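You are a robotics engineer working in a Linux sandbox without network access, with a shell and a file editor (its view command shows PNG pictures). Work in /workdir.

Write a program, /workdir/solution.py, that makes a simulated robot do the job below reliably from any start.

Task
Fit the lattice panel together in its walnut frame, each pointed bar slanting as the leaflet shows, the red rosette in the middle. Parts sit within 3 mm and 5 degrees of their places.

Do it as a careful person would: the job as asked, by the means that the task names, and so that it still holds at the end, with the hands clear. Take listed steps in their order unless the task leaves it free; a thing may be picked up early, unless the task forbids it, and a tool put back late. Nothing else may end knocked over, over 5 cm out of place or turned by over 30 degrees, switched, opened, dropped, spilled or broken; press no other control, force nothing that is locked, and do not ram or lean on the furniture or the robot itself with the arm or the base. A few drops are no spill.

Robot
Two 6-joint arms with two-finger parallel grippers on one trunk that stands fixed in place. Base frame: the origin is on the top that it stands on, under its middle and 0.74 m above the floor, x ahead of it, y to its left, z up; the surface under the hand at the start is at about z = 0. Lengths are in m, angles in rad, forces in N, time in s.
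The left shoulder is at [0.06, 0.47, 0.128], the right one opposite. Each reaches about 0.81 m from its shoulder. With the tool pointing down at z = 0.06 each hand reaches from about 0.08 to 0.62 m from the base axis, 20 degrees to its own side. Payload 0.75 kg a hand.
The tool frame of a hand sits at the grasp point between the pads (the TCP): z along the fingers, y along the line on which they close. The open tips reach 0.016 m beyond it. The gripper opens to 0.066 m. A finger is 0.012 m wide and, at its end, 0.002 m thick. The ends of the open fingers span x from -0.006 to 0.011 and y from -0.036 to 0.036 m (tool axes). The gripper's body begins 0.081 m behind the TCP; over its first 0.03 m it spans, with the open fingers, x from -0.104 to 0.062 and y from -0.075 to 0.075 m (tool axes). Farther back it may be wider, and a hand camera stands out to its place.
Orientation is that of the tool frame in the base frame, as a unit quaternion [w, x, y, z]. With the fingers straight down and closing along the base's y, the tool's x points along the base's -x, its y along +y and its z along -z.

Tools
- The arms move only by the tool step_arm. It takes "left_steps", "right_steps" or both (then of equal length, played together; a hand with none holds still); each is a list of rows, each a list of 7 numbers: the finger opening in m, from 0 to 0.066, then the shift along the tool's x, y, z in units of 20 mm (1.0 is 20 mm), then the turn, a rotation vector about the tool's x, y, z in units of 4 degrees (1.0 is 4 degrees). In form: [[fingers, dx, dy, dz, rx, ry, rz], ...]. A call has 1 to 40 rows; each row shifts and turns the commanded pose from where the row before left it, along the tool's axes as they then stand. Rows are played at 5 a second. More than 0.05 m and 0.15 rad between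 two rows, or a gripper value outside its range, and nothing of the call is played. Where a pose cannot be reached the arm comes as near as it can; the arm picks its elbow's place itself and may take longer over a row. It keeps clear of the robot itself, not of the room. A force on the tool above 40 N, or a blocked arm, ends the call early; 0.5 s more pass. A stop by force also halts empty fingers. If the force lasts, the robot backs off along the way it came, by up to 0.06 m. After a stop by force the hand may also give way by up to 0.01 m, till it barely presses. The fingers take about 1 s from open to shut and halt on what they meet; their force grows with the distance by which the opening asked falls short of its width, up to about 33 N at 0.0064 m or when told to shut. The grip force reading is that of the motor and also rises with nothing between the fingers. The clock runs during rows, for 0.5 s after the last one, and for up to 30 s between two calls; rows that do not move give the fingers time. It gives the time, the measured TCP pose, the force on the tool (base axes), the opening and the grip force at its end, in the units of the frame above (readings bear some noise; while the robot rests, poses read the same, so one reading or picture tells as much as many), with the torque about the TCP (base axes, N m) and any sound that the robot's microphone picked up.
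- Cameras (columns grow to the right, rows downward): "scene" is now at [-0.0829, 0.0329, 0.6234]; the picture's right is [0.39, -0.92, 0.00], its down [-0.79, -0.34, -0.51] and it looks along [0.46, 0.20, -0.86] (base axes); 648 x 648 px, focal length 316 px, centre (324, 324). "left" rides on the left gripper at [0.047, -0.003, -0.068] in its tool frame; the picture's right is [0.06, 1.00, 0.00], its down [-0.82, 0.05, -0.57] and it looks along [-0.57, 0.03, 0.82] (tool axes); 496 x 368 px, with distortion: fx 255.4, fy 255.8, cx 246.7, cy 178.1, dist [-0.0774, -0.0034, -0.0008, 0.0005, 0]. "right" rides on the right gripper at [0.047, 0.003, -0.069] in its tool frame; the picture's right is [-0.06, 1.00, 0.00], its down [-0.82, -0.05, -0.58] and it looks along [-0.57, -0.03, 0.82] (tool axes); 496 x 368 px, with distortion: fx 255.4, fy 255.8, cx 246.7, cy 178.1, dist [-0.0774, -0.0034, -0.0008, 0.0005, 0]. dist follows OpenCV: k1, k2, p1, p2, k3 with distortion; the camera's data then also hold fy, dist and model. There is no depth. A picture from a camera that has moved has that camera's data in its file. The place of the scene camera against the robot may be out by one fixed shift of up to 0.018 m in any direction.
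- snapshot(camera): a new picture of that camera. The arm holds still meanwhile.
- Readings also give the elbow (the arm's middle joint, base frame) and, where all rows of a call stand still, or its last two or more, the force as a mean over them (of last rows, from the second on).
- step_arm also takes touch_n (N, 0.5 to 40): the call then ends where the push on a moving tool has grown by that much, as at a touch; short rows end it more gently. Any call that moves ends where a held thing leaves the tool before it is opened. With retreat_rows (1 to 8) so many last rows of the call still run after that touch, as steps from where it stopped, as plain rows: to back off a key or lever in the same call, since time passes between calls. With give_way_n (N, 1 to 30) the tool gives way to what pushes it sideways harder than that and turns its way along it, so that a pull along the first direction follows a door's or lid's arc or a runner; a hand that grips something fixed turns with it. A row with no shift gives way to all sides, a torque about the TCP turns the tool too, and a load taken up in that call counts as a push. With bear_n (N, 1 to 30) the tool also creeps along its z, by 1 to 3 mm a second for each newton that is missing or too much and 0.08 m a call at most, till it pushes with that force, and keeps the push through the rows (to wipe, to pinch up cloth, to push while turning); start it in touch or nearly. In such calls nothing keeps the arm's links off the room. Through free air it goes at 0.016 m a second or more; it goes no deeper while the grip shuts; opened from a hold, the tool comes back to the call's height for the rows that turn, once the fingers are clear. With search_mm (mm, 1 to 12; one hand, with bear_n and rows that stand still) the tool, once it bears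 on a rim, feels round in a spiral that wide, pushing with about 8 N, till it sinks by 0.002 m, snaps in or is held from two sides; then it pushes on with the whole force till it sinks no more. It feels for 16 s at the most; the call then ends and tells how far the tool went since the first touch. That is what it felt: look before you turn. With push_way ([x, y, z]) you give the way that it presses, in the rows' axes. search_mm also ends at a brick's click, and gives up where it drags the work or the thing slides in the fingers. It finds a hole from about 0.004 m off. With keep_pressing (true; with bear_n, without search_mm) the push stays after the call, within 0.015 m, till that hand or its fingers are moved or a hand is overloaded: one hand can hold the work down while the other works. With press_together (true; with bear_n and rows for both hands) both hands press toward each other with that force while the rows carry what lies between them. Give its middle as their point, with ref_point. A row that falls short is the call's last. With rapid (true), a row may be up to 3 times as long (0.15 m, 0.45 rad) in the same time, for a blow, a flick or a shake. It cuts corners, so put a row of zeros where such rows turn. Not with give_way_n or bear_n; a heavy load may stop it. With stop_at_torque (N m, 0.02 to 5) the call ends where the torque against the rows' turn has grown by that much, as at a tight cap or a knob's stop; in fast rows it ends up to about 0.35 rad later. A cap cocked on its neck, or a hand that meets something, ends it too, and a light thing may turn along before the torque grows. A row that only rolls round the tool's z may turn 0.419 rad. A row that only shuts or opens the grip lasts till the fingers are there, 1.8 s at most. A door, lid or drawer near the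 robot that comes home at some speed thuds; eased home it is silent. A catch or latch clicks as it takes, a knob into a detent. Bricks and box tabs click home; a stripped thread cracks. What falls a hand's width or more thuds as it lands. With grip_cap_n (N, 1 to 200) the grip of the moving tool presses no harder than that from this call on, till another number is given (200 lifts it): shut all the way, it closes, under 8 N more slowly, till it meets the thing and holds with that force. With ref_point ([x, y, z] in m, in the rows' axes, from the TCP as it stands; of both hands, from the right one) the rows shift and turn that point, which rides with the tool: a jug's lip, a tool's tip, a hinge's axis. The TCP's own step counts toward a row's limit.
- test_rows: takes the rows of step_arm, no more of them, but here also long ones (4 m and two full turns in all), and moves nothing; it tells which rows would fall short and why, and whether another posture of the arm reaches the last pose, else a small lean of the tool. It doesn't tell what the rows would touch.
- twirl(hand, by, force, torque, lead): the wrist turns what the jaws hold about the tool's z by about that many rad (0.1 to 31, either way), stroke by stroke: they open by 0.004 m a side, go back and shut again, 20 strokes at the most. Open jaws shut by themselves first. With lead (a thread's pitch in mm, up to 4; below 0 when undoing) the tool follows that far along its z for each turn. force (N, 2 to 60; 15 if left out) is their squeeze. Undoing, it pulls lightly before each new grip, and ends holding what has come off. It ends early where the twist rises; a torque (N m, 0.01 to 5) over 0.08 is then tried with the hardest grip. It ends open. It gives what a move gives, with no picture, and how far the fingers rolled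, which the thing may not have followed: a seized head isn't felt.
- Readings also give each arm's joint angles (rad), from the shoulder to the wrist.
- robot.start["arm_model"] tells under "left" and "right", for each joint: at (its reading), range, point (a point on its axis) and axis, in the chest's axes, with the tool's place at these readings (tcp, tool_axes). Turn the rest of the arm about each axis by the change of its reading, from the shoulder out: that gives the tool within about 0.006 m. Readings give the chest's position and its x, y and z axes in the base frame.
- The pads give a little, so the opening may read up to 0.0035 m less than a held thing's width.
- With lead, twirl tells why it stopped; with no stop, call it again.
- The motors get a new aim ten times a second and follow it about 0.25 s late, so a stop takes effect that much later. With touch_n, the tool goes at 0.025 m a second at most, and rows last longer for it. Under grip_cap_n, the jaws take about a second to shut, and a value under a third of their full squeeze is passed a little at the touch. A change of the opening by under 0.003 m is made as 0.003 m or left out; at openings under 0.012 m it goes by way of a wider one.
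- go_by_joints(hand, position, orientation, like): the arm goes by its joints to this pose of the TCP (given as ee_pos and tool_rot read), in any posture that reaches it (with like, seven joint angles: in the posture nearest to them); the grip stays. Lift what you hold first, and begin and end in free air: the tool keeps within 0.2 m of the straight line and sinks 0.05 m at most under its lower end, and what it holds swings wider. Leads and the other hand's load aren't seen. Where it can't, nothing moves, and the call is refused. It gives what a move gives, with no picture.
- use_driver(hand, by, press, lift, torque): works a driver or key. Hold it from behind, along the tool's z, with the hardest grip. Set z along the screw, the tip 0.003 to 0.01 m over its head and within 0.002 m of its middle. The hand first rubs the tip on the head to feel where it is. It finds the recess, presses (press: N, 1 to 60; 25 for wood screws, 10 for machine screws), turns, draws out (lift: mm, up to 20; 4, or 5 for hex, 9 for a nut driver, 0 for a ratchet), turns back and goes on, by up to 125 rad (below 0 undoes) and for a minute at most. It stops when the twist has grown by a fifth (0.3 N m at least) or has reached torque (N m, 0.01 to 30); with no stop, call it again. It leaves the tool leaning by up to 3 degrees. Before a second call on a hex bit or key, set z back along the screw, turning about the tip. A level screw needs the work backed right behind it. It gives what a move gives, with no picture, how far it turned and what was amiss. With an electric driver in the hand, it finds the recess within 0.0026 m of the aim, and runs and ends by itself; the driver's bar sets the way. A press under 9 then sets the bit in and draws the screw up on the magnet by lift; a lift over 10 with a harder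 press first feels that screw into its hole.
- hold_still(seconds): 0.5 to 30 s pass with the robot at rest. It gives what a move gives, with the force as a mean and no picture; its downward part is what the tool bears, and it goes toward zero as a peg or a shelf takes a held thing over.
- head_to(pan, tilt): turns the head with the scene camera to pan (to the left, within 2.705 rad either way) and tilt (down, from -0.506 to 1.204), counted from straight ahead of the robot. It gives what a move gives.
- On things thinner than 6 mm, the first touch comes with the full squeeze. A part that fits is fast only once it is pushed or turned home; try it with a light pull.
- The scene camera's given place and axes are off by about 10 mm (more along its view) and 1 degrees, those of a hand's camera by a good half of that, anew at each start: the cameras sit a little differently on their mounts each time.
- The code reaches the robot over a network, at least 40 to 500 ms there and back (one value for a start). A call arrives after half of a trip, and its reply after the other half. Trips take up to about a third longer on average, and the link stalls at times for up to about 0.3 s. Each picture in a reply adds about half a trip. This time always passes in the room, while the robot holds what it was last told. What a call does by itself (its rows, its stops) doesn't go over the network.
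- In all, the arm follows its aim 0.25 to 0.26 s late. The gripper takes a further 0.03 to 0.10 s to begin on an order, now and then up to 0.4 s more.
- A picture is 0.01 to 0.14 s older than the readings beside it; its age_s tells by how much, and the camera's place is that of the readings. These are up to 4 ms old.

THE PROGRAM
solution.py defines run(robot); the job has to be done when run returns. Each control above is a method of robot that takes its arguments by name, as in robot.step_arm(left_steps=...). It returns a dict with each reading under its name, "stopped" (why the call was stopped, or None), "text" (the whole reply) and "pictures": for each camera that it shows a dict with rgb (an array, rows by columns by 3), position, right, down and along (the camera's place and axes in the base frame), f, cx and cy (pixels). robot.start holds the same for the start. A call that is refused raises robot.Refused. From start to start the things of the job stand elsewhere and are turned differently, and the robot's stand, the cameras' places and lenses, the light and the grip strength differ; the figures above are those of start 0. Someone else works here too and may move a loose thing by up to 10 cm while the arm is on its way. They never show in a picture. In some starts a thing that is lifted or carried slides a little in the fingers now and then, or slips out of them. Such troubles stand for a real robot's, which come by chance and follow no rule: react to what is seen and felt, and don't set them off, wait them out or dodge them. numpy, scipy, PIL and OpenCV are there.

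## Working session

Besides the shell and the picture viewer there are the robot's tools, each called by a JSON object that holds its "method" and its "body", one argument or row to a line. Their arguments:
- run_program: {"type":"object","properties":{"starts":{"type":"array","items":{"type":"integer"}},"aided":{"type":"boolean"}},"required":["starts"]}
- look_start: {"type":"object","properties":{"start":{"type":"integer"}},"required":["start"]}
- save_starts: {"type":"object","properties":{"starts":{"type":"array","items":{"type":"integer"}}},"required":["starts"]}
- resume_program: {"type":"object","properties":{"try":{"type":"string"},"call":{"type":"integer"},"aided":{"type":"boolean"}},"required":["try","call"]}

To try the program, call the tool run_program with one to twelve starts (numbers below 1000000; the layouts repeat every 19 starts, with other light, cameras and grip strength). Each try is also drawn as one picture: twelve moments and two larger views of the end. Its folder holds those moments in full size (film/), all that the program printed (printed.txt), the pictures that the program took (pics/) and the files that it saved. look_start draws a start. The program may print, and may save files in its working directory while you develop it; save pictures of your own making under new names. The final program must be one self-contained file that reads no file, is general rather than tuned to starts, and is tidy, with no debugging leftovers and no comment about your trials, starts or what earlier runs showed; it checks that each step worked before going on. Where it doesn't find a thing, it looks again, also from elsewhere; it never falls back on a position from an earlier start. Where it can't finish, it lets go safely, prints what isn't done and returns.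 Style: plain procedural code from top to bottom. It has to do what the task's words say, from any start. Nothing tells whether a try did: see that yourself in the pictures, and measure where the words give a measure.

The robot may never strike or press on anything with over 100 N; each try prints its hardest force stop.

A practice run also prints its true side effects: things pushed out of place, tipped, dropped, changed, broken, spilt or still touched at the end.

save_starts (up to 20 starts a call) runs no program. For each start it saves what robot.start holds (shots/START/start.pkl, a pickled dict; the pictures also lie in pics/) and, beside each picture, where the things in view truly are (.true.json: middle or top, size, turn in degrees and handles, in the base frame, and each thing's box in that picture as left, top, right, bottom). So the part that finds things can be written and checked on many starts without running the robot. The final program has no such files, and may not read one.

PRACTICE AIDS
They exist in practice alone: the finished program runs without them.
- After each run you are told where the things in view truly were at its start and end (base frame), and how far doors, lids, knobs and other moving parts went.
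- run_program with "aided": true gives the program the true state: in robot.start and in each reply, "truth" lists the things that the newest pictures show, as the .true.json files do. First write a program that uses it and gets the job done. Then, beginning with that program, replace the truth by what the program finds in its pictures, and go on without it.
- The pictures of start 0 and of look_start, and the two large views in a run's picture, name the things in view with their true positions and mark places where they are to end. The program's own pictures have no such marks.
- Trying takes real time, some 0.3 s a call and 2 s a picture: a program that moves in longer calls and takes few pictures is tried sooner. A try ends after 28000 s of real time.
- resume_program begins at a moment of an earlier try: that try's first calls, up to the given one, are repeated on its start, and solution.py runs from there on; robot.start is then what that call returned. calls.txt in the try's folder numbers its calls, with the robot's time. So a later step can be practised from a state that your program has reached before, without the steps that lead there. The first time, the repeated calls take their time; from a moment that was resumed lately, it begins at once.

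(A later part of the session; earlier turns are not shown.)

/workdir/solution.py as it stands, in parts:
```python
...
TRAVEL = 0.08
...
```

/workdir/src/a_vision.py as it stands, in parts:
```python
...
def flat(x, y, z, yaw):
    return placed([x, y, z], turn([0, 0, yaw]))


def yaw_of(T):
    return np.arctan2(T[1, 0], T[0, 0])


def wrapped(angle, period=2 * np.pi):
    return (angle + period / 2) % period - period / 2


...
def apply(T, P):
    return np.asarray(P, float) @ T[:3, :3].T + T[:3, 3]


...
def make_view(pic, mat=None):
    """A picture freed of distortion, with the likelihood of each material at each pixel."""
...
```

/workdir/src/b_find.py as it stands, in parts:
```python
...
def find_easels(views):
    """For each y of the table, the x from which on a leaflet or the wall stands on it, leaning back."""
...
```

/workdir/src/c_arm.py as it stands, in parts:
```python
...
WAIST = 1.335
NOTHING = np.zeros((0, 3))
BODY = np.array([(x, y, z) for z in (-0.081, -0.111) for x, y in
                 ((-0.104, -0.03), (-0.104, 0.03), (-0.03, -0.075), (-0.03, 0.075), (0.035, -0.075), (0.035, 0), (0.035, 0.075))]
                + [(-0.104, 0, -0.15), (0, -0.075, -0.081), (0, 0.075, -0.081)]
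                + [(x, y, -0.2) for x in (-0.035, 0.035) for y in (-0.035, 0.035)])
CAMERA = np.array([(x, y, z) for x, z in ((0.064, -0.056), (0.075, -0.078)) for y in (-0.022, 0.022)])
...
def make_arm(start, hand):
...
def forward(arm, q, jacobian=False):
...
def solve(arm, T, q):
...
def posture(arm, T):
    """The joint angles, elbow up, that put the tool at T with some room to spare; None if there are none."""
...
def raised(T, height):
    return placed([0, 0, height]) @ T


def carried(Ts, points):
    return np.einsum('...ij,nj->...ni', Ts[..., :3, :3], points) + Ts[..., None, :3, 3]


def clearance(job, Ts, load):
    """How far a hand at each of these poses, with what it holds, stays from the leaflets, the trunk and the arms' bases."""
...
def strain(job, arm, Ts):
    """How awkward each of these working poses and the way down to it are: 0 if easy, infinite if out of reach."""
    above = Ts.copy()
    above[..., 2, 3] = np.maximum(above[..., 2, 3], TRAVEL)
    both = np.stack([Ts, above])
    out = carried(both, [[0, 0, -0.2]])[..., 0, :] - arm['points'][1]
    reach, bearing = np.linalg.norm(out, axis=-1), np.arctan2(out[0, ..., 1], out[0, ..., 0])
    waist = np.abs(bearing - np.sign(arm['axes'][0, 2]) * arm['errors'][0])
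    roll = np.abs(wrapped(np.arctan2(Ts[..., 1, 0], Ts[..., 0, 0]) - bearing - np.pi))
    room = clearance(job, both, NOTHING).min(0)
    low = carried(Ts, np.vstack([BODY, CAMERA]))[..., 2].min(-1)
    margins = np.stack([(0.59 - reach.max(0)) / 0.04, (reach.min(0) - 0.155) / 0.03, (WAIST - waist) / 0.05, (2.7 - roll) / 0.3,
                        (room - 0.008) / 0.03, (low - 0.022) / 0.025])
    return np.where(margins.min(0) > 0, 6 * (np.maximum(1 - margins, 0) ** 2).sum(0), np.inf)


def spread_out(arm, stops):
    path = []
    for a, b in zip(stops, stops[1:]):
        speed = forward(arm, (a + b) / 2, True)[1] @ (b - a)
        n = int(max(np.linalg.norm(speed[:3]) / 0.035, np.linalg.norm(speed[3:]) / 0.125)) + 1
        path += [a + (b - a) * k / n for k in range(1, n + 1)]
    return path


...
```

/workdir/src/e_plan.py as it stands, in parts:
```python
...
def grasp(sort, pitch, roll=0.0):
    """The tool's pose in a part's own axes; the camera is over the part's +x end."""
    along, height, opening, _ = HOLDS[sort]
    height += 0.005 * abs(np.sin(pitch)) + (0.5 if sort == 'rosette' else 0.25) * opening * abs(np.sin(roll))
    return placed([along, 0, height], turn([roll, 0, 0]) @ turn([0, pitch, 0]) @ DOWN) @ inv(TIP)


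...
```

```bash
cd /workdir; cat src/d_survey.py; cat src/e_plan.py; cat src/x_debug.py
```

```text
# ---------------------------------------------------------------- looking round and calibrating

ARM_SIGMA = np.r_[0.012, 0.012, 0.012, 0.03, 0.03, 0.06, 0.006, 0.006, 0.008, 0.01, 0.01, 0.01]
PANS = (0.45, 0.0, -0.45)


def scene_views(job):
    for arm in job['arms'].values():
        if not arm['parked']:
            park(job, arm)
    views = []
    for pan, fix in zip(PANS, job['fixes']):
        job['robot'].head_to(pan=pan, tilt=1.0)
        views.append(make_view(job['robot'].snapshot(camera='scene')['pictures']['scene']))
        views[-1]['T'] = fix @ views[-1]['T']
    return views


def level(T, z=0.0):
    return flat(T[0, 3], T[1, 3], z, yaw_of(T))


def quarter_turn(T, like):
    """The turn by whole right angles that brings T's heading nearest to that of another pose."""
    return flat(0, 0, 0, np.round((yaw_of(like) - yaw_of(T)) / (np.pi / 2)) * np.pi / 2)


def frame_in(view, near, half, cell, least=0.4):
    """The frame as a view of uncertain pose shows it, fitted with full freedom; None if it isn't found."""
    for _, T in find_things(view, 'frame', near, half, cell, least)[:1]:
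        body = dict(shape=SHAPES['frame'], T=T, sigma=np.r_[0.02, 0.02, 0.012, 0.04, 0.04, 0.06])
        span = view['f'] * 0.012 / np.linalg.norm(view['T'][:3, 3] - T[:3, 3])
        if fit(view, [body], [max(2, round(span * k)) for k in (1.5, 1, 0.5, 0.25, 0, 0)]) and body['support'] > 0.45 and body['met'] > 40:
            return body
    return None


def frame_on_table(views):
    found = [f for view in views for f in find_things(view, 'frame', *TABLE, 0.004, 0.35)]
    return max(found, key=lambda f: f[0])[1] if found else None


def adjust(job):
    """Finds the joints' offsets, the cameras' seats and the frame's place that best explain all sightings of the frame.
    False, with nothing changed, if they can't be explained."""
    arms = list(job['arms'].values())
    sigma = np.r_[ARM_SIGMA, ARM_SIGMA, 0.05, 0.05, 0.2]
    guess = job['frame']

    def misfit(z):
        x = z * sigma
        frame = guess @ flat(x[24], x[25], 0, x[26])
        out = [z]
        for k, arm in enumerate(arms):
            for read, seen, whiten in arm['sightings']:
                out.append(whiten @ twist_of(inv(true_camera(arm, read, x[12 * k:12 * k + 12]) @ seen) @ frame))
        return np.concatenate(out)

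    result = least_squares(misfit, np.r_[arms[0]['errors'], arms[1]['errors'], 0, 0, 0] / sigma, max_nfev=15)
    note('adjust', [len(arm['sightings']) for arm in arms], 'worst %.1f %.1f' % (np.abs(result.fun[:27]).max(), np.abs(result.fun[27:]).max()))  #D
    if np.abs(result.fun).max() > 4.5:
        return False
    x = result.x * sigma
    job['frame'] = guess @ flat(x[24], x[25], 0, x[26])
    for k, arm in enumerate(arms):
        arm['errors'] = x[12 * k:12 * k + 12]
    return True


def viewpoint(job, arm, bearing, back, height, aside):
    """A pose from which the hand's camera faces the frame, as near as the arm allows to the one asked for."""
    centre, shoulder = job['frame'][:2, 3], arm['points'][1, :2]
    way = np.arctan2(*(shoulder - centre)[::-1]) + bearing
    wanted = centre + back * np.array([np.cos(way), np.sin(way)])
    spots = table_grid(wanted, 0.2, 0.02).reshape(-1, 3)[:, :2]
    spots = spots[np.linalg.norm(spots - centre, axis=1) > 0.06]
    poses = np.array([flat(*spot, height, np.arctan2(*(spot - centre)[::-1]) + aside) @ placed([0, 0, 0], DOWN) for spot in spots])
    return poses[(strain(job, arm, poses) + np.linalg.norm(spots - wanted, axis=1) / 0.03).argmin()]


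def calibrate(job, arm):
    """Looks at the frame from several sides to learn where the hand and its camera truly are. False if the sightings disagree."""
    for stand in ((0, 0.13, 0.16, 0), (-0.8, 0.09, 0.09, -0.3), (-1.6, 0.11, 0.15, 0), (0, 0.07, 0.08, 0.3),
                  (0.8, 0.11, 0.15, 0.3), (1.6, 0.09, 0.09, 0), (0, 0.18, 0.1, -0.3)):
        if not travel(job, arm, viewpoint(job, arm, *stand), OPEN):
            continue
        view = look(job, arm)
        body = frame_in(view, job['frame'][:2, 3], 0.07, 0.003, 0.25)
        if body is None:
            save('noframe', view)  #D
            continue
        turned = quarter_turn(body['T'], job['frame'])
        cov = np.kron(np.eye(2), turned[:3, :3].T) @ body['cov'] @ np.kron(np.eye(2), turned[:3, :3])
        whiten = np.linalg.inv(np.linalg.cholesky(4 * cov + np.diag(np.r_[[3e-4] * 3, [1.5e-3] * 3] ** 2)))
        arm['sightings'].append((arm['read'], inv(view['T']) @ body['T'] @ turned, whiten))
        if not adjust(job):
            return False
    return len(arm['sightings']) >= 3


def footprint_distance(kind, T, P):
    """How far points lie, seen from above, outside a thing of this kind at T."""
    _, length, width, _ = OUTLINES[SORT[kind]]
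    local = np.abs(apply(inv(level(T)), P)[..., :2])
    if kind == 'rosette':
        return np.linalg.norm(local, axis=-1) - length
    off = local - [length, width]
    return np.linalg.norm(np.maximum(off, 0), axis=-1) + np.minimum(off.max(-1), 0)


def list_parts(job, views, least=0.52):
    """What the scene views show of loose parts on the table."""
    parts = []
    for kind in ('strip', 'bar', 'rosette'):
        found = sorted((f for view in views for f in find_things(view, kind, *TABLE, 0.003, least)), key=lambda f: -f[0])
        for _, T in found:
            same = any(p['kind'] == kind and footprint_distance(kind, p['T'], T[:3, 3]) < 0.011 for p in parts)
            if not same and easel_distance(job['easels'], T[:3, 3]) > 0 and footprint_distance('frame', job['frame'], T[:3, 3]) > 0:
                parts.append(dict(kind=kind, T=T))
    return parts


def survey(job, least=0.52):
    """Finds the frame and the loose parts anew, with both arms out of the way."""
    views = scene_views(job)
    T = frame_on_table(views)
    if T is not None:
        job['frame'] = T @ quarter_turn(T, job['frame'])
    job['parts'] = list_parts(job, views, least)
    note('survey', job['frame'][:2, 3] * 1e3, [p['kind'] for p in job['parts']])  #D


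def begin(robot):
    """Finds the frame, calibrates both hands and the scene camera on it, reads the leaflet and lists the parts."""
    job = dict(robot=robot, arms={hand: make_arm(robot.start, hand) for hand in ('left', 'right')}, fixes=[np.eye(4)] * len(PANS),
               easels=find_easels([make_view(robot.start['pictures']['scene'])]), places=[], parts=[], ready=False)
    DBG['job'] = job  #D
    views = scene_views(job)
    for _ in range(5):
        job.update(easels=find_easels(views), frame=frame_on_table(views))
        for arm in job['arms'].values():
            arm.update(sightings=[], errors=np.zeros(12))
        before = views
        agreed = job['frame'] is not None and all(calibrate(job, arm) for arm in job['arms'].values())
        views = scene_views(job)
        if not agreed:
            continue
        seen = [[frame_in(view, job['frame'][:2, 3], 0.06, 0.003) for view in pair] for pair in zip(before, views)]
        shifts = [gap(a['T'] @ quarter_turn(a['T'], b['T']), b['T']) for a, b in seen if a and b]
        note('shifts', [mm(d) for d in shifts])  #D
        if shifts and min(np.hypot(d[0], d[1]) + 0.1 * abs(d[5]) for d in shifts) < 0.004:
            break
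    else:
        return job
    for k, (view, (_, body)) in enumerate(zip(views, seen)):
        if body is not None:
            job['fixes'][k] = job['frame'] @ inv(body['T'] @ quarter_turn(body['T'], job['frame']))
            view['T'] = job['fixes'][k] @ view['T']
    job['easels'] = find_easels(views)
    job['parts'] = list_parts(job, views)
    slants = [s for s in (read_slants(view, job['easels']) for view in views + before) if s is not None]
    note('slants', len(slants), np.sum(slants, 0).round(1).tolist(), [p['kind'] for p in job['parts']])  #D
    if slants:
        job.update(places=list_places(np.sum(slants, 0)), ready=True)
    return job


def list_places(slants):
    """Where each part belongs, in the frame's axes."""
    places = [('lower', flat(x, 0, 0.0153, np.pi / 2)) for x in (0.032, -0.032)]
    places += [('upper', flat(0, y, 0.0153, 0)) for y in (0.032, -0.032)]
    places += [('rosette', flat(0, 0, 0.0193, np.pi / 4))]
    places += [('bar', flat(0.064 * (1 - r), 0.064 * (1 - c), 0.0153, -np.sign(slants[r, c]) * np.pi / 4))
               for r in range(3) for c in range(3) if (r, c) != (1, 1)]
    return [dict(kind=kind, T=T, done=False) for kind, T in places]


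# ---------------------------------------------------------------- choosing grasps

PITCHES = np.radians([0, 12, -12, 23, -23, 33, -33])
ROLLS = np.radians([0, 10, -10, 20, -20])
# per sort: where the fingertips take hold, along it and above its middle, their opening, and its tilt on entering the frame
HOLDS = dict(strip=(0.07, -0.004, 0.026, 0.06), bar=(0, -0.004, 0.026, 0.12), rosette=(0, 0.002, OPEN, 0.17))
TIP = placed([0.0035, 0, 0.016])


def grasp(sort, pitch, roll=0.0):
    """The tool's pose in a part's own axes; the camera is over the part's +x end."""
    along, height, opening, _ = HOLDS[sort]
    height += 0.005 * abs(np.sin(pitch)) + (0.5 if sort == 'rosette' else 0.25) * opening * abs(np.sin(roll))
    return placed([along, 0, height], turn([roll, 0, 0]) @ turn([0, pitch, 0]) @ DOWN) @ inv(TIP)


def headings(sort, T, ways):
    """The poses that are the same as T for a part of this sort; a round one is given in so many ways."""
    n = ways if sort == 'rosette' else 2
    return np.array([T @ flat(0, 0, 0, 2 * np.pi * k / n) for k in range(n)])


def free_room(job, P, but=None):
    """How far points on the table lie from the frame and the loose parts."""
    things = [dict(kind='frame', T=job['frame'])] + [p for p in job['parts'] if p is not but]
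    return np.min([footprint_distance(t['kind'], t['T'], P) for t in things], axis=0)


def picking(job, arm, part):
    """The strain of picking a part up, for each pitch of the tool; and the best heading and roll for each."""
    sort = SORT[part['kind']]
    poses = headings(sort, part['T'], 16)
    rolls = ROLLS[:1] if sort == 'rosette' else ROLLS
    Ts = poses[:, None, None] @ np.array([[grasp(sort, pitch, roll) for pitch in PITCHES] for roll in rolls])
    span = HOLDS[sort][2] / 2 + 0.005
    room = free_room(job, carried(Ts, [(x, y, 0.005) for x in (-0.005, 0.012) for y in (-span, span)]), part).min(-1)
    cost = strain(job, arm, Ts) + 8 * np.abs(rolls)[:, None] + np.maximum(0.004 - room, 0) / 0.001
    cost = cost.reshape(-1, len(PITCHES))
    return cost.min(0), [(poses[k // len(rolls)], rolls[k % len(rolls)]) for k in cost.argmin(0)]


def entering(job, arm, place, grasps):
    """The strain of fitting a part into its place, by heading and grasp; and the headings."""
    sort = SORT[place['kind']]
    poses = headings(sort, place['T'], 4)
    stages = np.array([leaning(sort, -0.002, 0, 0.018, 0, 0), leaning(sort, 0.002, 0, 0, HOLDS[sort][3], 0)])
    return strain(job, arm, (job['frame'] @ poses)[None, :, None] @ stages[:, None, None] @ grasps).max(0), poses


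def leaning(sort, back, side, sink, tilt, swing):
    """A part's pose against its seat: the foot of its leading end drawn back, aside and sunk below the strips' tops,
    and the rest tilted up and swung about that foot."""
    length, half = dict(strip=(0.0965, 0.009), bar=(0.039, 0.009), rosette=(0.0195, 0.013))[sort]
    return placed([length - back, side, 0.018 - half - sink], turn([0, 0, swing]) @ turn([0, tilt, 0])) @ placed([-length, 0, half])


def resting_spots(job, part):
    """Poses on the free table where a part could be set down to be gripped anew, and the strain for lack of room at each."""
    sort = SORT[part['kind']]
    _, length, width, height = OUTLINES[sort]
    along = HOLDS[sort][0]
    spots = np.array([flat(x, y, height / 2, yaw) for x in np.arange(0.13, 0.5, 0.025) for y in np.arange(-0.3, 0.31, 0.025)
                      for yaw in np.arange(6) * np.pi / 6])
    reach = 0.036 if sort == 'rosette' else 0.018
    P = carried(spots, [(x, 0, 0) for x in np.linspace(-length, length, 9)] + [(x, y, 0) for x in (-along, along) for y in (-reach, reach)])
    room = np.minimum(free_room(job, P, part), easel_distance(job['easels'], P) - 0.01).min(-1)
    return spots[room > 0.012], np.maximum(0.03 - room[room > 0.012], 0) / 0.005


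def handing_on(job, part, places, arm, grasps):
    """For each grasp, the least strain of setting the part down where some arm can take it on to one of the places, and that pose."""
    sort = SORT[part['kind']]
    spots, cramped = resting_spots(job, part)
    spots = np.stack([spots, spots @ flat(0, 0, 0, np.pi)])
    later = np.array([grasp(sort, pitch) for pitch in PITCHES])
    onward = np.full(spots.shape[1], np.inf)
    for other in job['arms'].values():
        fitting = np.min([entering(job, other, place, later)[0].min(0) for place in places], axis=0) + 4 * np.abs(PITCHES)
        onward = np.minimum(onward, (strain(job, other, spots[:, :, None] @ later).min(0) + fitting).min(-1, initial=np.inf))
    cost = (strain(job, arm, spots[:, :, None] @ grasps) + (onward + cramped)[:, None]).reshape(-1, len(grasps))
    if not len(cost):
        return np.full(len(grasps), np.inf), [None] * len(grasps)
    return cost.min(0), spots.reshape(-1, 4, 4)[cost.argmin(0)]


def next_move(job, places):
    """Which loose part to take next, with which arm and pitch, and for which of the places; None if no part can be reached."""
    kind = places[0]['kind']
    parts = [p for p in job['parts'] if p['kind'] in (kind, SORT[kind])]
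    arms = list(job['arms'].values())
    if not parts:
        return None
    grasps = np.array([grasp(SORT[kind], pitch) for pitch in PITCHES])
    picks = np.array([[picking(job, arm, part)[0] + 4 * np.abs(PITCHES) + 0.5 * arm['parked'] + 5 * part.get('misses', 0)
                       for arm in arms] for part in parts])
    fits = np.array([[entering(job, arm, place, grasps)[0].min(0) for arm in arms] for place in places])
    direct = picks[:, None] + fits[None]
    cost = np.minimum(direct.min((2, 3)), 12 + np.minimum(picks.min((1, 2))[:, None] + fits.min((1, 2)), 1000))
    for i, j in sorted(zip(*linear_sum_assignment(cost)), key=lambda pair: cost[pair]):
        ways, place = direct[i, j], places[j]
        if ways.min() > cost[i, j]:
            relayed = np.array([pick + handing_on(job, parts[i], [place], arm, grasps)[0] for pick, arm in zip(picks[i], arms)])
            if relayed.min() + 4 < ways.min():
                ways = relayed
        if np.isfinite(ways.min()):
            a, p = np.unravel_index(ways.argmin(), ways.shape)
            note('move', kind, parts[i]['T'][:2, 3] * 1e3, '->', place['T'][:2, 3] * 1e3, arms[a]['hand'], 'pitch %.0f' % np.degrees(PITCHES[p]), 'cost %.1f direct %.1f' % (ways.min(), direct[i, j].min()))  #D
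            return dict(part=parts[i], arm=arms[a], pitch=p, place=place, direct=ways.min() == direct[i, j].min())
    return None


import os, pickle, time
np.set_printoptions(precision=1, suppress=True, linewidth=190)
START = int(os.getcwd().split('start')[-1]) if 'start' in os.getcwd() else 0
LOG = []
DBG = dict(truth=None, time=0, n=0, reply=None)


def draw(view, e=None, s=1):
    im = cv2.resize(view['rgb'].astype(np.uint8), None, fx=s, fy=s, interpolation=cv2.INTER_CUBIC)
    if e is not None:
        for uv, f, g, h in zip(e['uv'], e['found'], e['good'], e['hidden']):
            cv2.circle(im, tuple(int(round(v)) for v in (uv + 0.5) * s - 0.5), s // 2, (0, 255, 0) if g else (0, 0, 255) if h else (255, 0, 0) if f else (255, 0, 255), -1)
    return im


def note(*a):
    print("%4.0f" % DBG["time"], *a)


def save(name, view, e=None, s=2):
    DBG['n'] += 1
    cv2.imwrite('d%03d_%s.jpg' % (DBG['n'], name), draw(view, e, s)[..., ::-1])


def mm(d):
    return np.r_[np.asarray(d[:3]) * 1e3, np.degrees(d[3:])]


def truth(name):
    return [t for t in DBG['truth'] or [] if name in t['name']]


class Spy:
    def __init__(self, robot):
        self.robot, self.start, self.Refused = robot, robot.start, robot.Refused
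        DBG['truth'] = robot.start.get('truth')

    def __getattr__(self, name):
        def call(**kw):
            r = getattr(self.robot, name)(**kw)
            if r.get('truth'):
                DBG['truth'] = r['truth']
            if 'time' in r:
                DBG['time'] = r['time']
            if name == 'step_arm':
                DBG['reply'] = r
                extra = [l for l in r['text'].split('\n') if not l.startswith(('time', 'left_', 'right_', 'chest', 'head', 'left joints', 'right joints', 'truth', 'stops so far'))]
                if r['stopped'] or extra:
                    print('  t=%.0f' % DBG['time'], 'STOP' if r['stopped'] else 'note', r['stopped'], [x[:200] for x in extra[:3]])
            LOG.append((name, kw, r))
            return r
        return call


def dump(job):
    pickle.dump((job['robot'].start, LOG, {k: v for k, v in job.items() if k != 'robot'}), open('log.pkl', 'wb'))
```

```bash
cd /workdir; cat e3.py; cat t16.py; cat t15.py; cat mont.py; ls shots | head -50; cat runs/006_start3/printed.txt | head -80
```

```text
def grasp_pose(kind, along=0.0, pitch=0.0):
    tip = [along, 0, -0.004 + 0.005 * abs(np.sin(pitch))]
    return placed(tip, turn([0, pitch, 0]) @ DOWN) @ placed([-0.0035, 0, -0.016])


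def locate(job, arm, kind, T, half):
    view = look(job, arm)
    found = find_things(view, 'strip' if kind in ('lower', 'upper') else kind, T[:2, 3], half, 0.0015, 0.4)
    if not found:
        save('notfound', view)
        return None
    P = min(found, key=lambda f: np.linalg.norm(f[1][:2, 3] - T[:2, 3]))[1]
    if P[:3, 0] @ T[:3, 0] < 0:
        P = P @ flat(0, 0, 0, np.pi)
    body = dict(shape=SHAPES[kind], T=P, sigma=np.array([0.004, 0.004, 0.0003, 0, 0, 0.06]))
    e = fit(view, [body], (8, 4, 2, 2))
    print('locate', kind, [round(float(f[0]), 2) for f in found], mm(twist_of(inv(T) @ body['T'])), 'support %.2f met %.0f' % (body['support'], body['met']))
    save('locate', view, e)
    return body['T']


def pick(job, arm, kind, P, along):
    G = grasp_pose(kind, along)
    options = [Q for Q in (P, P @ flat(0, 0, 0, np.pi)) if posture(arm, Q @ G) is not None]
    P = max(options, key=lambda Q: min(clearance(job, arm, Q @ G), 0.04) - 0.001 * abs(posture(arm, Q @ G)[5]))
    travel(job, arm, raised(P @ G, 0.065), OPEN)
    P = locate(job, arm, kind, P, 0.03)
    glide(job, arm, [raised(P @ G, 0.022)], 0.03)
    print('hover err', mm(gap(tool(arm), raised(P @ G, 0.022))))
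    settle(job, arm, raised(P @ G, 0.022))
    print('hover err', mm(gap(tool(arm), raised(P @ G, 0.022))))
    P = locate(job, arm, kind, P, 0.01)
    glide(job, arm, [P @ G], pace=0.008)
    print('down err', mm(gap(tool(arm), P @ G)))
    settle(job, arm, P @ G, tries=2)
    print('down err', mm(gap(tool(arm), P @ G)))
    grip(job, arm, 0.0)
    print('width', arm['width'], DBG['reply'][arm['hand'] + '_grasp_force'], mm(gap(tool(arm), P @ G)))
    held = inv(tool(arm)) @ P
    glide(job, arm, [raised(tool(arm), 0.05)])
    view = look(job, arm)
    body = dict(shape=SHAPES[kind], T=tool(arm) @ held, sigma=np.array([0.002, 0.002, 0.001, 0.01, 0.02, 0.03]))
    e = fit(view, [body], (10, 5, 2, 2))
    save('held', view, e)
    now = inv(tool(arm)) @ body['T']
    print('held', mm(twist_of(inv(held) @ now)), 'in tool', mm(twist_of(now @ placed([0, 0, 0], DOWN))), 'support %.2f met %.0f' % (body['support'], body['met']), 'sd', mm(np.sqrt(np.diag(body['cov']))) * 10, arm['width'])
    return now


def show(job, arm, held):
    other = job['arms']['right']
    travel(job, arm, placed([0.25, 0.06, 0.13], turn([0, 0, np.pi]) @ DOWN))
    c = (tool(arm) @ held)[:3, 3]
    for yaw, dist in ((0, 0.12), (-0.9, 0.12), (-1.45, 0.14)):
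        swing(job, arm, placed([0.25, 0.06, 0.13], turn([0, 0, np.pi + yaw]) @ DOWN))
        # right camera looks along +y, level
        cam = placed(c + [0, -dist, 0.0], np.array([[1, 0, 0], [0, 0, -1], [0, 1, 0]], float).T @ turn([0, 0, np.pi]))
        T = cam @ inv(other['mount'])
        q = posture(other, placed(T[:3, 3] + [0, -0.03, 0], turn([0, 0, -np.pi / 2]) @ turn([0, 0.9, 0]) @ DOWN))
        print('show q', q)
        if q is not None:
            follow(job, other, spread_out(other, [joints(other), q]), OPEN)
            save('side', look(job, other))
    park(job, other)


def put(job, arm, P, held):
    travel(job, arm, raised(P @ inv(held), 0.03))
    settle(job, arm, raised(P @ inv(held), 0.01))
    glide(job, arm, [P @ inv(held)], pace=0.004, touching=True)


def run(robot):
    job = begin(Spy(robot))
    try:
        r = job['adjusted']
        sd = np.sqrt(np.diag(np.linalg.inv(r.jac.T @ r.jac)))
        for k, arm in enumerate(job['arms'].values()):
            print(arm['hand'], len(arm['sightings']), 'dq', np.degrees(arm['errors'][:6]), 'mount', mm(arm['errors'][6:]), 'sd', sd[12 * k:12 * k + 12] * ARM_SIGMA * 1e3)
        print('res', r.fun[27:].reshape(-1, 6))
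        print('t', DBG['time'], 'frame', job['frame'][:2, 3] * 1e3, np.degrees(yaw_of(job['frame'])), [t for t in robot.start['truth'] if 'frame' in t['name']], job['slants'])
        C = np.array([t['centre'] for t in robot.start['truth']])
        print([(p['kind'], round(np.linalg.norm(C[:, :2] - p['T'][:2, 3], axis=1).min() * 1e3)) for p in job['parts']])
        arm = job['arms']['left']
        for kind in ('bar', 'strip'):
            ok = [p for p in job['parts'] if p['kind'] == kind and 0.25 < wrist_reach(arm, p['T'] @ grasp_pose(kind)) < 0.56 and np.hypot(*p['T'][:2, 3]) > 0.16 and p['T'][0, 3] < 0.42]
            if not ok:
                continue
            P = min(ok, key=lambda p: wrist_reach(arm, p['T'] @ grasp_pose(kind)))['T']
            t = min(robot.start['truth'], key=lambda t: np.linalg.norm(np.array(t['centre'][:2]) - P[:2, 3]))
            name = 'bar' if kind == 'bar' else 'lower' if t['tilt'] == 0 else 'upper'
            held = pick(job, arm, name, P, 0.0 if kind == 'bar' else 0.055)
            P = raised(tool(arm), -0.05) @ held
            P = level(P, 0.009)
            show(job, arm, held)
            put(job, arm, P, held)
            T = tool(arm)
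            for dz in (0, 1, 2, 3, 4, 6, 8, 10):
                glide(job, arm, [raised(P @ inv(held), -dz * 1e-3)], touching=True)
                print('press', dz, mm(gap(T, tool(arm))), DBG['reply']['left_wrist_force'], DBG['reply']['left_ft_torque'])
            save('pressed', look(job, arm))
            glide(job, arm, [P @ inv(held)], touching=True)
            grip(job, arm, 0.025)
            glide(job, arm, [raised(tool(arm), 0.05)])
        # push the frame from inside with shut fingers
        F = job['frame']
        at = lambda y, z: F @ flat(-0.03, y, z, np.pi) @ placed([0, 0, 0], DOWN)
        travel(job, arm, at(0.075, 0.06), 0.0)
        settle(job, arm, at(0.075, 0.03))
        for y in np.arange(0.084, 0.112, 0.003):
            glide(job, arm, [at(y, 0.03)], touching=y > 0.088)
            view = look(job, arm)
            body = dict(shape=SHAPES['frame'], T=job['frame'], sigma=np.r_[0.005, 0.005, 0.001, 0.003, 0.003, 0.03])
            e = fit(view, [body], (15, 8, 4, 2))
            job['frame'] = level(body['T'])
            print('push', round(y * 1e3), mm(twist_of(inv(at(0, 0.03)) @ tool(arm))), 'frame', mm(twist_of(inv(F) @ body['T'])), '%.2f' % body['support'], DBG['reply']['left_wrist_force'])
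        save('pushed', view, e)
        glide(job, arm, [at(0.08, 0.03), at(0.08, 0.08)])
        print(robot.test_rows(left_steps=[[0.0, 0, 0, -1, 0, 0, 0], [0.0, 40, 0, 0, 0, 0, 0]]))
        park(job, arm)
    finally:
        dump(job)
import pickle,sys,re,json,glob,time
exec(''.join(open('src/%s.py'%f).read() for f in 'a_vision b_find c_arm d_survey e_plan x_debug'.split()))
from t15 import things
def note(*a): pass
for s in ([int(x) for x in sys.argv[1:]] or range(19)):
    st=pickle.load(open(f'shots/{s}/start.pkl','rb'))
    job=dict(arms={h:make_arm(st,h) for h in ('left','right')},easels=find_easels([make_view(st['pictures']['scene'])]),parts=[])
    for t in things(s):
        c=t['centre']
        if 'lattice frame' in t['name']: job['frame']=flat(*c[:2],0,wrapped(np.radians(t['yaw']),np.pi/2))
        for k,n in (('maple',None),('oak bar','bar'),('rosette','rosette')):
            if k in t['name']: job['parts'].append(dict(kind=n or ('lower' if t['tilt']<90 else 'upper'),T=flat(*c,np.radians(t['yaw']))))
    job['places']=list_places(np.array([[1,1,-1],[-1,0,-1],[-1,1,1]]))
    t0=time.time(); line=[]
    for kind in ('lower','upper','rosette','bar'):
        for n in range(20):
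            places=[p for p in job['places'] if p['kind']==kind and not p['done']]
            if not places: break
            m=next_move(job,places)
            if m is None: line.append('NONE(%s %s)'%(kind,[p['T'][:2,3]*1e3 for p in job['parts'] if p['kind']==kind])); break
            arm,part=m['arm'],m['part']; sort=SORT[kind]
            c,o=picking(job,arm,part); P,roll=o[m['pitch']]; G=grasp(sort,PITCHES[m['pitch']])
            Ts=[P@grasp(sort,PITCHES[m['pitch']],roll)]
            if m['direct']:
                e,poses=entering(job,arm,m['place'],G[None]); Ts.append(job['frame']@poses[e.argmin()]@G); m['place']['done']=True; job['parts']=[p for p in job['parts'] if p is not part]; e=e.min()
            else:
                e,spot=handing_on(job,part,[m['place']],arm,G[None]); part['T']=spot[0]; Ts.append(spot[0]@G); e=e[0]
            bad=any(posture(arm,T) is None or posture(arm,raised(T,TRAVEL-T[2,3])) is None for T in Ts)
            line.append('%s%s%s%s%s%s'%(kind[0],arm['hand'][0].upper(),'p%.0f'%np.degrees(PITCHES[m['pitch']]) if m['pitch'] else '','r%.0f'%np.degrees(roll) if roll else '','' if m['direct'] else '>',' IK!' if bad else '')+('(%.0f,%.0f)'%(c[m['pitch']],e) if c[m['pitch']]+e>2 else ''))
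    print(s,'%.0fs'%(time.time()-t0),*line)
import pickle,sys,re,json,glob
exec(open('src/a_vision.py').read()+open('src/b_find.py').read()+open('src/c_arm.py').read())
np.set_printoptions(precision=3, suppress=True, linewidth=200)
def things(s):
    out={}
    for f in glob.glob(f'shots/{s}/pics/*.true.json')+glob.glob(f'shots/{s}/*.true.json'):
        d=json.load(open(f)); d=d if isinstance(d,list) else d.get('things',d)
        for t in d:
            c=t.get('centre') or t.get('middle')
            out[(t['name'],tuple(c))]=t
    return list(out.values())
def ok(sh,T):
    for z in (T[2,3],0.075):
        w=apply(T,[0,0,-0.2])+[0,0,z-T[2,3]]-sh
        if np.linalg.norm(w)>0.59 or np.hypot(*w[:2])<0.17 or abs(np.arctan2(w[1],w[0]))>1.325: return False
    return np.hypot(*(T[:2,3]-sh[:2]))>0.16
def need(P,along):
    res=[]
    for sh in (np.array([0.06,0.47,0.128]),np.array([0.06,-0.47,0.128])):
        best=None
        for roll in (0,5,10,15,20,25):
            ps=[p for p in range(-40,41,5) for f in (0,np.pi) for r in (roll,-roll) if ok(sh,P@flat(0,0,0,f)@placed([along,0,0.011],turn([np.radians(r),0,0])@turn([0,np.radians(p),0])@DOWN))]
            if ps:
                b=(roll,min(abs(p) for p in ps))
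                if best is None or b[1]<=25: best=b
                if b[1]<=25: break
        res.append(best)
    return res
if __name__=='__main__':
  for s in range(19):
    ts=things(s); line=[]
    for t in ts:
        if not any(k in t['name'] for k in ('maple','oak bar','rosette','lattice frame')): continue
        c=t['centre']; P=flat(*c[:2],0.009,np.radians(t['yaw']))
        if 'frame' in t['name']:
            F=flat(*c[:2],0.015,wrapped(np.radians(t['yaw']),np.pi/2)); fr=c
            S=np.array([[1,1,-1],[-1,0,-1],[-1,1,1]])
            cells=[need(F@flat(0.064*(1-r),0.064*(1-k),0,-S[r,k]*np.pi/4),0) for r in range(3) for k in range(3) if S[r,k]]
            bad=[n for n in cells if (0,0) not in n]
            if bad: line.append(('cells',bad))
        else:
            n=need(P,0.07 if 'maple' in t['name'] else 0)
            if (0,0) not in n: line.append((t['name'].split()[-1],c[:2],t['yaw'],n))
    print(s,len([t for t in ts if any(k in t['name'] for k in ('maple','oak bar','rosette'))]),fr[:2],*line,sep='  ')
import sys
from PIL import Image, ImageDraw
out=sys.argv[1]; cols=int(sys.argv[2]); s=float(sys.argv[3]); fs=sys.argv[4:]
ims=[Image.open(f).convert('RGB') for f in fs]
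w=int(max(i.width for i in ims)*s);h=int(max(i.height for i in ims)*s)
W=Image.new('RGB',(w*cols,h*((len(ims)+cols-1)//cols)))
for k,(im,f) in enumerate(zip(ims,fs)):
    im=im.resize((int(im.width*s),int(im.height*s)),Image.LANCZOS)
    ImageDraw.Draw(im).text((3,3),f.split('/')[-1],fill=(255,255,0))
    W.paste(im,((k%cols)*w,(k//cols)*h))
W.save(out)
0
1
10
11
12
13
14
15
16
17
18
2
3
4
5
6
7
8
9
left 7 dq [ 0.1 -0.2  0.   1.  -0.8 -1.1] mount [ -3.    0.8 -17.9   0.1  -0.4  -0.2] sd [ 1.2  2.2  3.2  0.8  3.4 10.3  0.6  0.8  1.1  1.1  5.8  8.2]
right 7 dq [-0.8 -0.2 -0.2  0.8  2.1  2.9] mount [ 0.8  2.4  3.3  0.2 -0.   0. ] sd [ 1.2  2.1  3.1  0.8  3.3 10.3  0.6  0.8  1.   1.   5.7  8.1]
res [[-0.5 -0.4  0.8  0.1  0.2 -0.2]
 [-0.8 -0.   0.2 -0.1 -0.   0.4]
 [ 1.   0.5  0.3  0.3  0.3  0.1]
 [ 0.1 -0.2 -0.2  0.6  0.2  0.2]
 [ 0.2  0.   0.1 -0.1 -0.  -0.5]
 [-0.2  0.2 -0.4 -0.4 -0.3 -0.4]
 [-0.1  1.   0.1  0.  -0.2  0.1]
 [ 1.6  0.2 -0.2 -0.3  0.7  0.5]
 [-0.7  0.5  0.9 -0.3  0.7  0.1]
 [ 0.1 -0.5  1.4 -0.4  1.1 -0.8]
 [-0.3 -0.3  0.3  1.   0.9  1. ]
 [ 1.  -0.1 -1.5  0.9 -0.7 -0.5]
 [-1.2 -0.1 -0.6  0.2  0.4  0.1]
 [-0.4  0.5  0.   0.3  0.4 -0.1]]
t 61.3 frame [345.8  -5. ] -4.216493441550759 [{'name': 'walnut lattice frame', 'centre': [0.347, -0.002, 0.011], 'size': [0.216, 0.216, 0.022], 'yaw': -94.0, 'tilt': 0, 'foot_top_z': [0.0, 0.022]}] [array([[ 1. ,  1. , -1. ],
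       [-1. , -0.1, -1.1],
       [-0.7,  1. ,  1. ]], dtype=float32), array([[ 1. ,  1.1, -0.9],
       [-0.6, -0.1, -1.2],
       [-0.2,  0.9,  0.6]], dtype=float32), array([[ 0.8,  1. , -0.8],
       [-1.1, -0.1, -1.1],
       [-0.8,  1.1,  0.9]], dtype=float32)]
[('strip', 1), ('strip', 5), ('strip', 5), ('strip', 4), ('bar', 4), ('bar', 2), ('bar', 3), ('bar', 7), ('bar', 5), ('bar', 4), ('bar', 3), ('bar', 3), ('rosette', 5)]
locate upper [0.91] [3.2 0.6 0.  0.  0.  1.3] support 0.99 met 196
hover err [-1.5 -1.1  0.5 -0.2  0.  -0.2]
hover err [-0.2  0.   0.8 -0.   0.  -0.1]
locate upper [0.95] [ 0.3  0.1 -0.2  0.   0.   0. ] support 0.99 met 107
down err [ 0.1  0.9 -0.5  0.3  0.  -0.5]
down err [ 0.9 -0.2  1.1 -0.1 -0.3  0.1]
width 0.0069 33.4 [ 0.9 -0.1  0.9 -0.1 -0.3  0.1]
held [-0.4 -0.6 -0.4 -0.5  0.1 -0.1] in tool [-52.9   0.5  11.3  -0.4  -0.4   0. ] support 0.93 met 89 sd [1.1 0.6 4.7 3.4 2.6 0.4] 0.0069
show q [ 0.9  0.3  1.9  1.2  0.5 -1.6]
show q [ 0.9  0.3  1.9  1.2  0.5 -1.6]
  t=98 STOP stopped in row 6 (left hand): the arm was blocked (hand on the other arm); the commanded pose is now the measured one ['stops so far: 1', 'stopped in row 6 (left hand): the arm was blocked (hand on the other arm); the commanded pose is now the measured one']
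show q [ 0.9  0.2  1.9  1.2  0.6 -1.7]
  t=99 note None ['stops so far: 1']
  t=105 note None ['stops so far: 1']
  t=108 note None ['stops so far: 1']
  t=109 note None ['stops so far: 1']
  t=110 note None ['stops so far: 1']
  t=111 note None ['stops so far: 1']
  t=112 note None ['stops so far: 1']
  t=113 note None ['stops so far: 1']
  t=114 note None ['stops so far: 1']
press 0 [ 0.2 -0.5 -0.6 -0.1 -0.1  0.2] [0.2, 2.4, 3.8] [0.09, -0.13, -0.04]
  t=115 note None ['stops so far: 1']
press 1 [ 0.2 -0.9 -1.2 -0.1 -0.1  0.2] [1.5, -0.1, 2.9] [0.13, -0.09, 0.03]
  t=116 note None ['stops so far: 1']
press 2 [ 0.4 -1.3 -1.6 -0.4 -0.2  0.2] [1.4, -0.6, 5.4] [0.14, -0.13, 0.16]
  t=117 note None ['stops so far: 1']
press 3 [ 0.4 -1.4 -1.7 -0.4 -0.2  0.1] [0.9, -1.0, 9.2] [0.15, 0.05, 0.18]
  t=118 note None ['stops so far: 1']
press 4 [ 0.4 -1.4 -1.7 -0.4 -0.2  0.1] [-0.5, 3.4, 9.4] [0.03, 0.02, -0.01]
  t=119 note None ['stops so far: 1']
press 6 [ 0.4 -1.5 -1.7 -0.4 -0.2  0.1] [-2.5, 4.3, 15.3] [0.07, 0.19, -0.02]
  t=120 note None ['stops so far: 1']
press 8 [ 0.5 -1.6 -1.8 -0.4 -0.2  0.1] [-1.8, 3.1, 19.2] [0.18, 0.35, -0.05]
  t=121 note None ['stops so far: 1']
press 10 [ 0.7 -1.8 -1.8 -0.5 -0.3  0.1] [-4.2, 4.6, 24.1] [0.2, 0.35, -0.05]
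  t=122 note None ['stops so far: 1']
  t=123 note None ['stops so far: 1']
  t=124 note None ['stops so far: 1']
  t=126 note None ['stops so far: 1']
  t=128 note None ['stops so far: 1']
  t=128 note None ['stops so far: 1']
  t=129 note None ['stops so far: 1']
  t=130 note None ['stops so far: 1']
  t=131 note None ['stops so far: 1']
push 84 [ 0.1 84.2  0.7  0.  -0.   0. ] frame [-0.1 -0.  -0.2 -0.1 -0.1 -0. ] 0.96 [4.3, -8.3, -1.8]
  t=133 note None ['stops so far: 1']
push 87 [-0.7 86.6  0.8  0.  -0.   0.1] frame [ 0.  -0.  -0.5 -0.1 -0.1 -0.1] 0.93 [3.6, -7.4, -2.2]
  t=134 note None ['stops so far: 1']
push 90 [ 0.3 88.5 -1.   0.2 -0.1  0.2] frame [-0.1  0.5 -0.4 -0.1 -0.1 -0.1] 0.94 [4.2, -8.1, -2.0]
  t=136 note None ['stops so far: 1']
push 93 [ 0.4 90.5 -1.9  0.4 -0.3  0.4] frame [-0.3  2.  -0.4 -0.1 -0.1 -0.3] 0.94 [5.2, -8.8, -1.2]
  t=137 note None ['stops so far: 1']
push 96 [ 0.7 92.7 -2.7  0.5 -0.3  0.4] frame [-0.4  3.8 -0.3 -0.1 -0.1 -0.4] 0.96 [4.5, -9.0, 0.0]
  t=138 note None ['stops so far: 1']
push 99 [ 1.2 95.2 -3.4  0.5 -0.4  0.4] frame [-0.7  5.8 -0.3 -0.1 -0.1 -0.6] 0.95 [4.2, -8.4, 0.4]
```

View /workdir/start0/pics/000_scene.png

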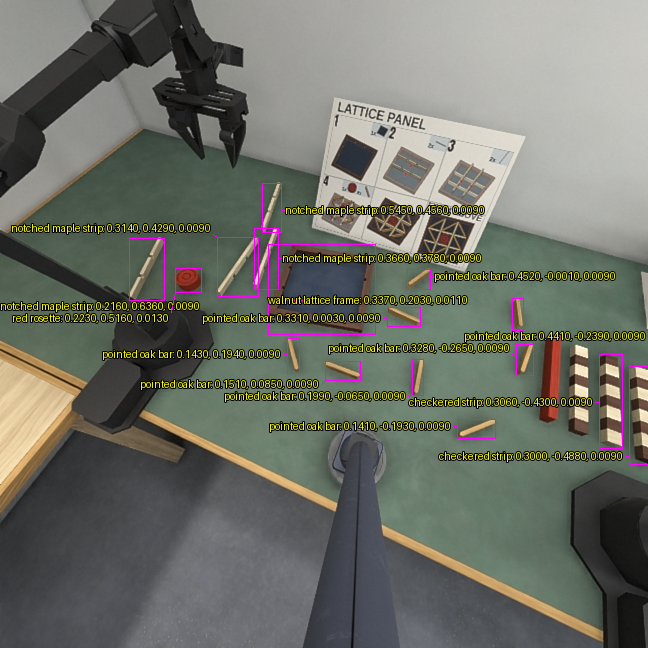

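```bash
cd /workdir; cat > t17.py <<'EOF'
import pickle,sys
exec(''.join(open('src/%s.py'%f).read() for f in 'a_vision b_find c_arm d_survey e_plan x_debug'.split()))
st=pickle.load(open('shots/1/start.pkl','rb'))
job=dict(arms={h:make_arm(st,h) for h in ('left','right')},easels=find_easels([make_view(st['pictures']['scene'])]),parts=[])
arm=job['arms']['left']
print(arm['limits'], arm['at'])
rng=np.random.default_rng(0)
bad=0;n=0
np.set_printoptions(precision=2)
for i in range(6000):
    P=flat(rng.uniform(0.1,0.6),rng.uniform(-0.2,0.7),0.009,rng.uniform(-np.pi,np.pi))
    p=rng.choice(PITCHES); r=rng.choice(ROLLS)
    T=P@grasp('bar',p,r)
    if np.isfinite(strain(job,arm,T[None])[0]):
        n+=1
        for TT in (T,raised(T,TRAVEL-T[2,3])):
            if posture(arm,TT) is None:
                bad+=1
                out = apply(TT, [0, 0, -0.2]) - arm['points'][1]
                side, bearing = np.sign(arm['axes'][0, 2]), np.arctan2(out[1], out[0])
                spread, rise = np.arccos(np.linalg.norm(out) / 0.607), np.arctan2(out[2], np.hypot(*out[:2]))
                q = np.array([side * bearing, 1.37 - rise - spread, 0.2 + 2 * spread, 0, np.pi / 2 + rise - spread, 0])
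                now, J = forward(arm, q, True)
                q[5] = np.sign(J[5, 5]) * wrapped(yaw_of(TT) - yaw_of(now))
                q2=solve(arm,TT,q)
                if bad<25: print(P[:2,3],np.degrees([yaw_of(P),p,r]),'%.3f'%np.linalg.norm(out),q,q2)
                break
print(bad,n)
EOF
python3 t17.py
```

```text
[[-3.1  3.1]
 [-1.8  1.2]
 [ 0.   3.1]
 [-3.1  3.1]
 [-1.8  2.2]
 [-3.1  3.1]] [ 0.6 -0.   1.5  0.   1.7  0.6]
[0.27 0.68] [-129.54   33.      0.  ] 0.195 [-0.75 -0.2   2.69  0.    0.66  0.13] [-0.75 -0.17  2.68 -0.89  0.09  1.  ]
[0.26 0.17] [-13.44 -23.   -20.  ] 0.259 [ 1.01 -0.02  2.46  0.    0.7  -2.23] [ 1.01  0.01  2.45 -0.29  0.16 -2.02]
[0.33 0.42] [-52.27 -23.    20.  ] 0.179 [ 0.16 -0.28  2.74  0.    0.68  2.24] [ 0.16 -0.25  2.74  0.3   0.13  2.03]
[0.44 0.49] [-138.31   33.     20.  ] 0.257 [0.02 0.02 2.47 0.   0.65 0.97] [ 0.02  0.05  2.46 -1.68  0.16  2.47]
[0.4 0.5] [151.11  33.   -20.  ] 0.220 [-0.16 -0.08  2.6   0.    0.62 -0.89] [-0.16 -0.05  2.59  2.06  0.13 -2.79]
[0.37 0.36] [ 22.14   0.   -20.  ] 0.298 [ 0.16  0.03  2.32  0.    0.79 -2.59] [ 0.16  0.06  2.31  0.5   0.65 -2.98]
[0.13 0.13] [ 66.62  33.   -20.  ] 0.223 [ 1.3  -0.07  2.59  0.    0.62 -0.9 ] [ 1.3  -0.04  2.58  2.01  0.13 -2.76]
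[0.28 0.21] [ -4.92  12.   -20.  ] 0.339 [ 0.63  0.15  2.16  0.    0.83 -2.67] [ 0.63  0.17  2.15  0.53  0.89 -2.99]
[0.39 0.55] [-18.15 -12.    20.  ] 0.275 [-0.08 -0.02  2.4   0.    0.76  2.67] [-0.08  0.    2.4  -0.54  0.46  3.15]
[0.29 0.62] [  8.4 -33.   10. ] 0.160 [-0.71 -0.3   2.81  0.    0.63  2.46] [-0.71 -0.26  2.8   1.45  0.17  1.12]
[0.1  0.17] [-55.02 -23.   -20.  ] 0.235 [ 1.33 -0.37  2.55  0.    0.96 -2.63] [ 1.33 -0.34  2.54  0.36  0.46 -2.99]
[0.24 0.07] [ 96.62  33.   -20.  ] 0.314 [ 1.21  0.17  2.26  0.    0.72 -0.47] [ 1.21  0.19  2.25 -1.23  0.16  0.82]
[0.29 0.34] [124.25  33.   -10.  ] 0.165 [ 0.37 -0.31  2.79  0.    0.66 -0.71] [ 0.37 -0.27  2.79  1.31  0.2  -1.91]
[0.15 0.28] [ 25.91  33.   -20.  ] 0.192 [ 0.48 -0.16  2.7   0.    0.61 -2.43] [ 0.48 -0.13  2.69  0.87  0.92 -2.98]
[0.46 0.31] [174.63  33.    20.  ] 0.305 [0.3  0.15 2.29 0.   0.7  0.42] [ 0.3   0.17  2.28  1.31  0.18 -0.95]
[0.21 0.11] [-95.41 -12.    20.  ] 0.324 [1.29 0.12 2.22 0.   0.81 2.69] [ 1.29  0.14  2.21 -0.5   0.51  3.13]
[0.35 0.53] [-10.84 -33.    10.  ] 0.181 [-0.3  -0.22  2.74  0.    0.63  2.54] [-0.3  -0.18  2.73  1.51  0.13  1.12]
[0.13 0.66] [-18.47  33.    20.  ] 0.193 [-0.54 -0.16  2.69  0.    0.61  2.49] [-0.55 -0.13  2.69 -0.84  0.94  3.01]
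[0.39 0.63] [168.76  33.   -20.  ] 0.245 [-0.54 -0.01  2.51  0.    0.64 -0.95] [-0.54  0.02  2.5   1.77  0.16 -2.56]
[0.45 0.58] [ -2.23 -33.    10.  ] 0.284 [-0.31  0.08  2.37  0.    0.69  2.68] [-0.31  0.11  2.36  0.58  0.09  2.18]
[0.45 0.55] [ 49.32 -23.   -20.  ] 0.291 [-0.21  0.07  2.34  0.    0.73 -2.35] [-0.21  0.09  2.34  0.08  0.19 -2.5 ]
[0.36 0.39] [176.4  33.   10. ] 0.203 [ 0.24 -0.17  2.66  0.    0.65  0.29] [ 0.24 -0.13  2.65  1.12  0.06 -0.88]
[0.3  0.23] [-82.76   0.    20.  ] 0.303 [0.97 0.05 2.29 0.   0.8  2.67] [ 0.97  0.07  2.29 -0.5   0.68  3.05]
[0.48 0.34] [-160.73   33.     20.  ] 0.317 [0.35 0.18 2.24 0.   0.72 0.91] [ 0.35  0.2   2.24 -1.17  0.14  1.92]
39 2569
```

```bash
cd /workdir; python3 - <<'EOF'
import re
s=open('src/c_arm.py').read()
old=s[s.index("    reach, bearing = np.linalg.norm(out, axis=-1), np.arctan2(out[0"):s.index("def spread_out")]
new='''    reach, bearing = np.linalg.norm(out, axis=-1), np.arctan2(out[0, ..., 1], out[0, ..., 0])
    waist = np.abs(bearing - np.sign(arm['axes'][0, 2]) * arm['errors'][0])
    slope = np.arcsin(out[..., 2] / reach) - np.arccos(np.minimum(reach / 0.607, 1))
    forearm = np.stack([np.cos(bearing) * np.cos(slope), np.sin(bearing) * np.cos(slope), np.sin(slope)], -1)
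    hinge = np.cross(forearm, Ts[..., :3, 2])
    bend = np.linalg.norm(hinge, axis=-1)
    roll = np.arccos(np.clip((hinge * Ts[..., :3, 1]).sum(-1) / (bend + 1e-9), -1, 1))
    room = clearance(job, both, NOTHING).min(0)
    low = carried(Ts, np.vstack([BODY, CAMERA]))[..., 2].min(-1)
    margins = np.stack([(0.59 - reach.max(0)) / 0.04, (reach.min(0) - 0.155) / 0.03, (WAIST - waist) / 0.05, (2.75 - roll.max(0)) / 0.3,
                        (bend.min(0) - 0.3) / 0.2, (room - 0.008) / 0.03, (low - 0.022) / 0.025])
    return np.where(margins.min(0) > 0, 6 * (np.maximum(1 - margins, 0) ** 2).sum(0), np.inf)


'''
s=s.replace(old,new)
open('src/c_arm.py','w').write(s)
EOF
python3 t17.py; python3 t16.py
```

```text
[[-3.1  3.1]
 [-1.8  1.2]
 [ 0.   3.1]
 [-3.1  3.1]
 [-1.8  2.2]
 [-3.1  3.1]] [ 0.6 -0.   1.5  0.   1.7  0.6]
0 2525
0 6s lL lLp-12 uL uL rL bL bL bLr10 bLp23 bLr10 bRp33(1,2) bR> bL bR> bL
1 3s lL lL uL uLp-12 rL bL bLp12 bLp23 bRp23 bLp33 bRp33(1,1) bRp33(1,5) bR> bL
2 2s lLp12 lLp12 uLp12 uL> uR rLp23 bR bR bR bR bR bR bLp23 bRp-12r-20(3,0)
3 3s lL lRr-10 uL uLp12 rLp12 bR bR bR bR bRp23 bRp-23 bRp23(0,5) bRp-12> bLp12
4 3s lL lL uL uL rLp-12 bLp-12 bRp23 bLp23 bLp12r20(3,0) bRp33 bLp-23r-20(3,0) bRp23(0,3) bR> bL
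5 0s lL lL uL uL rL bL bR bR bR bRp23 bRp23 bLr20(3,0) bLp33
6 0s lL lL uL uL rL bRp12 bRp-12 bRp23 bLp23 bLp12 bLp33 bRp33(1,2) bRp33(1,3)
7 0s lL lL uL uL rL bR bRp12 bRp23 bLp23 bLr20(3,0) bRp23(0,3) bRp33(1,3) bRp33(1,5)
8 0s lL lL uL uL rL bR bL bRp12 bLr-10(2,0) bRp23 bRp23 bRp12r-10(3,0) bRp33(2,1)
9 2s lL lRp12 uLp-12 uL> uRp12 rLp12 bR bR bR bR bR bRp12 bRp-12 bRp-23r10(3,4)
10 0s lL lL uL uL rL bR bRp12 bLp-12 bRp23 bRp23 bRp23 bLp12r20(3,0) bLp23r10(6,0)
11 0s lL lL uL uL rL bLp-12 bLp12 bRp23 bLp23 bLp33 bRp33(3,0) bRp23(1,3) bLp33r20(9,0)
12 0s lL lL uLp-12 uLp-23 rL bL bLp12 bLp12 bLp23 bRp23 bLp23r10 bRp33 bRp-23r-20(3,5)
13 0s lL lL uL uL rL bL bR bR bRp12 bRp12 bRp23 bRp33 bLp23r-20(3,0)
14 0s lL lL uL uL rL bR bRp12 bLp12 bRp23 bRp23 bRp23 bRp33 bLp12r-20(5,0)
15 5s lL lL uL uL rLp-12 bL bLp-23 bLp-23r10(2,0) bRp33(2,0) bRp33(1,3) bLp-23r20(7,0) bR> bL bR> bL
16 0s lL lL uL uL rL bR bR bLp12 bRp12 bRp23 bLp23r10 bRp33 bRp33(1,1)
17 6s lL lR uL uL rLp-12 bR bR bRp12 bRp-23 bRp23 bRp33 bRp-12> bL bR> bLp12
18 0s lL lL uL uL rLp12 bR bRp-12 bRp12 bRp23 bLp23 bRp23 bRr-20(3,0) bLp23r20(4,0)
```

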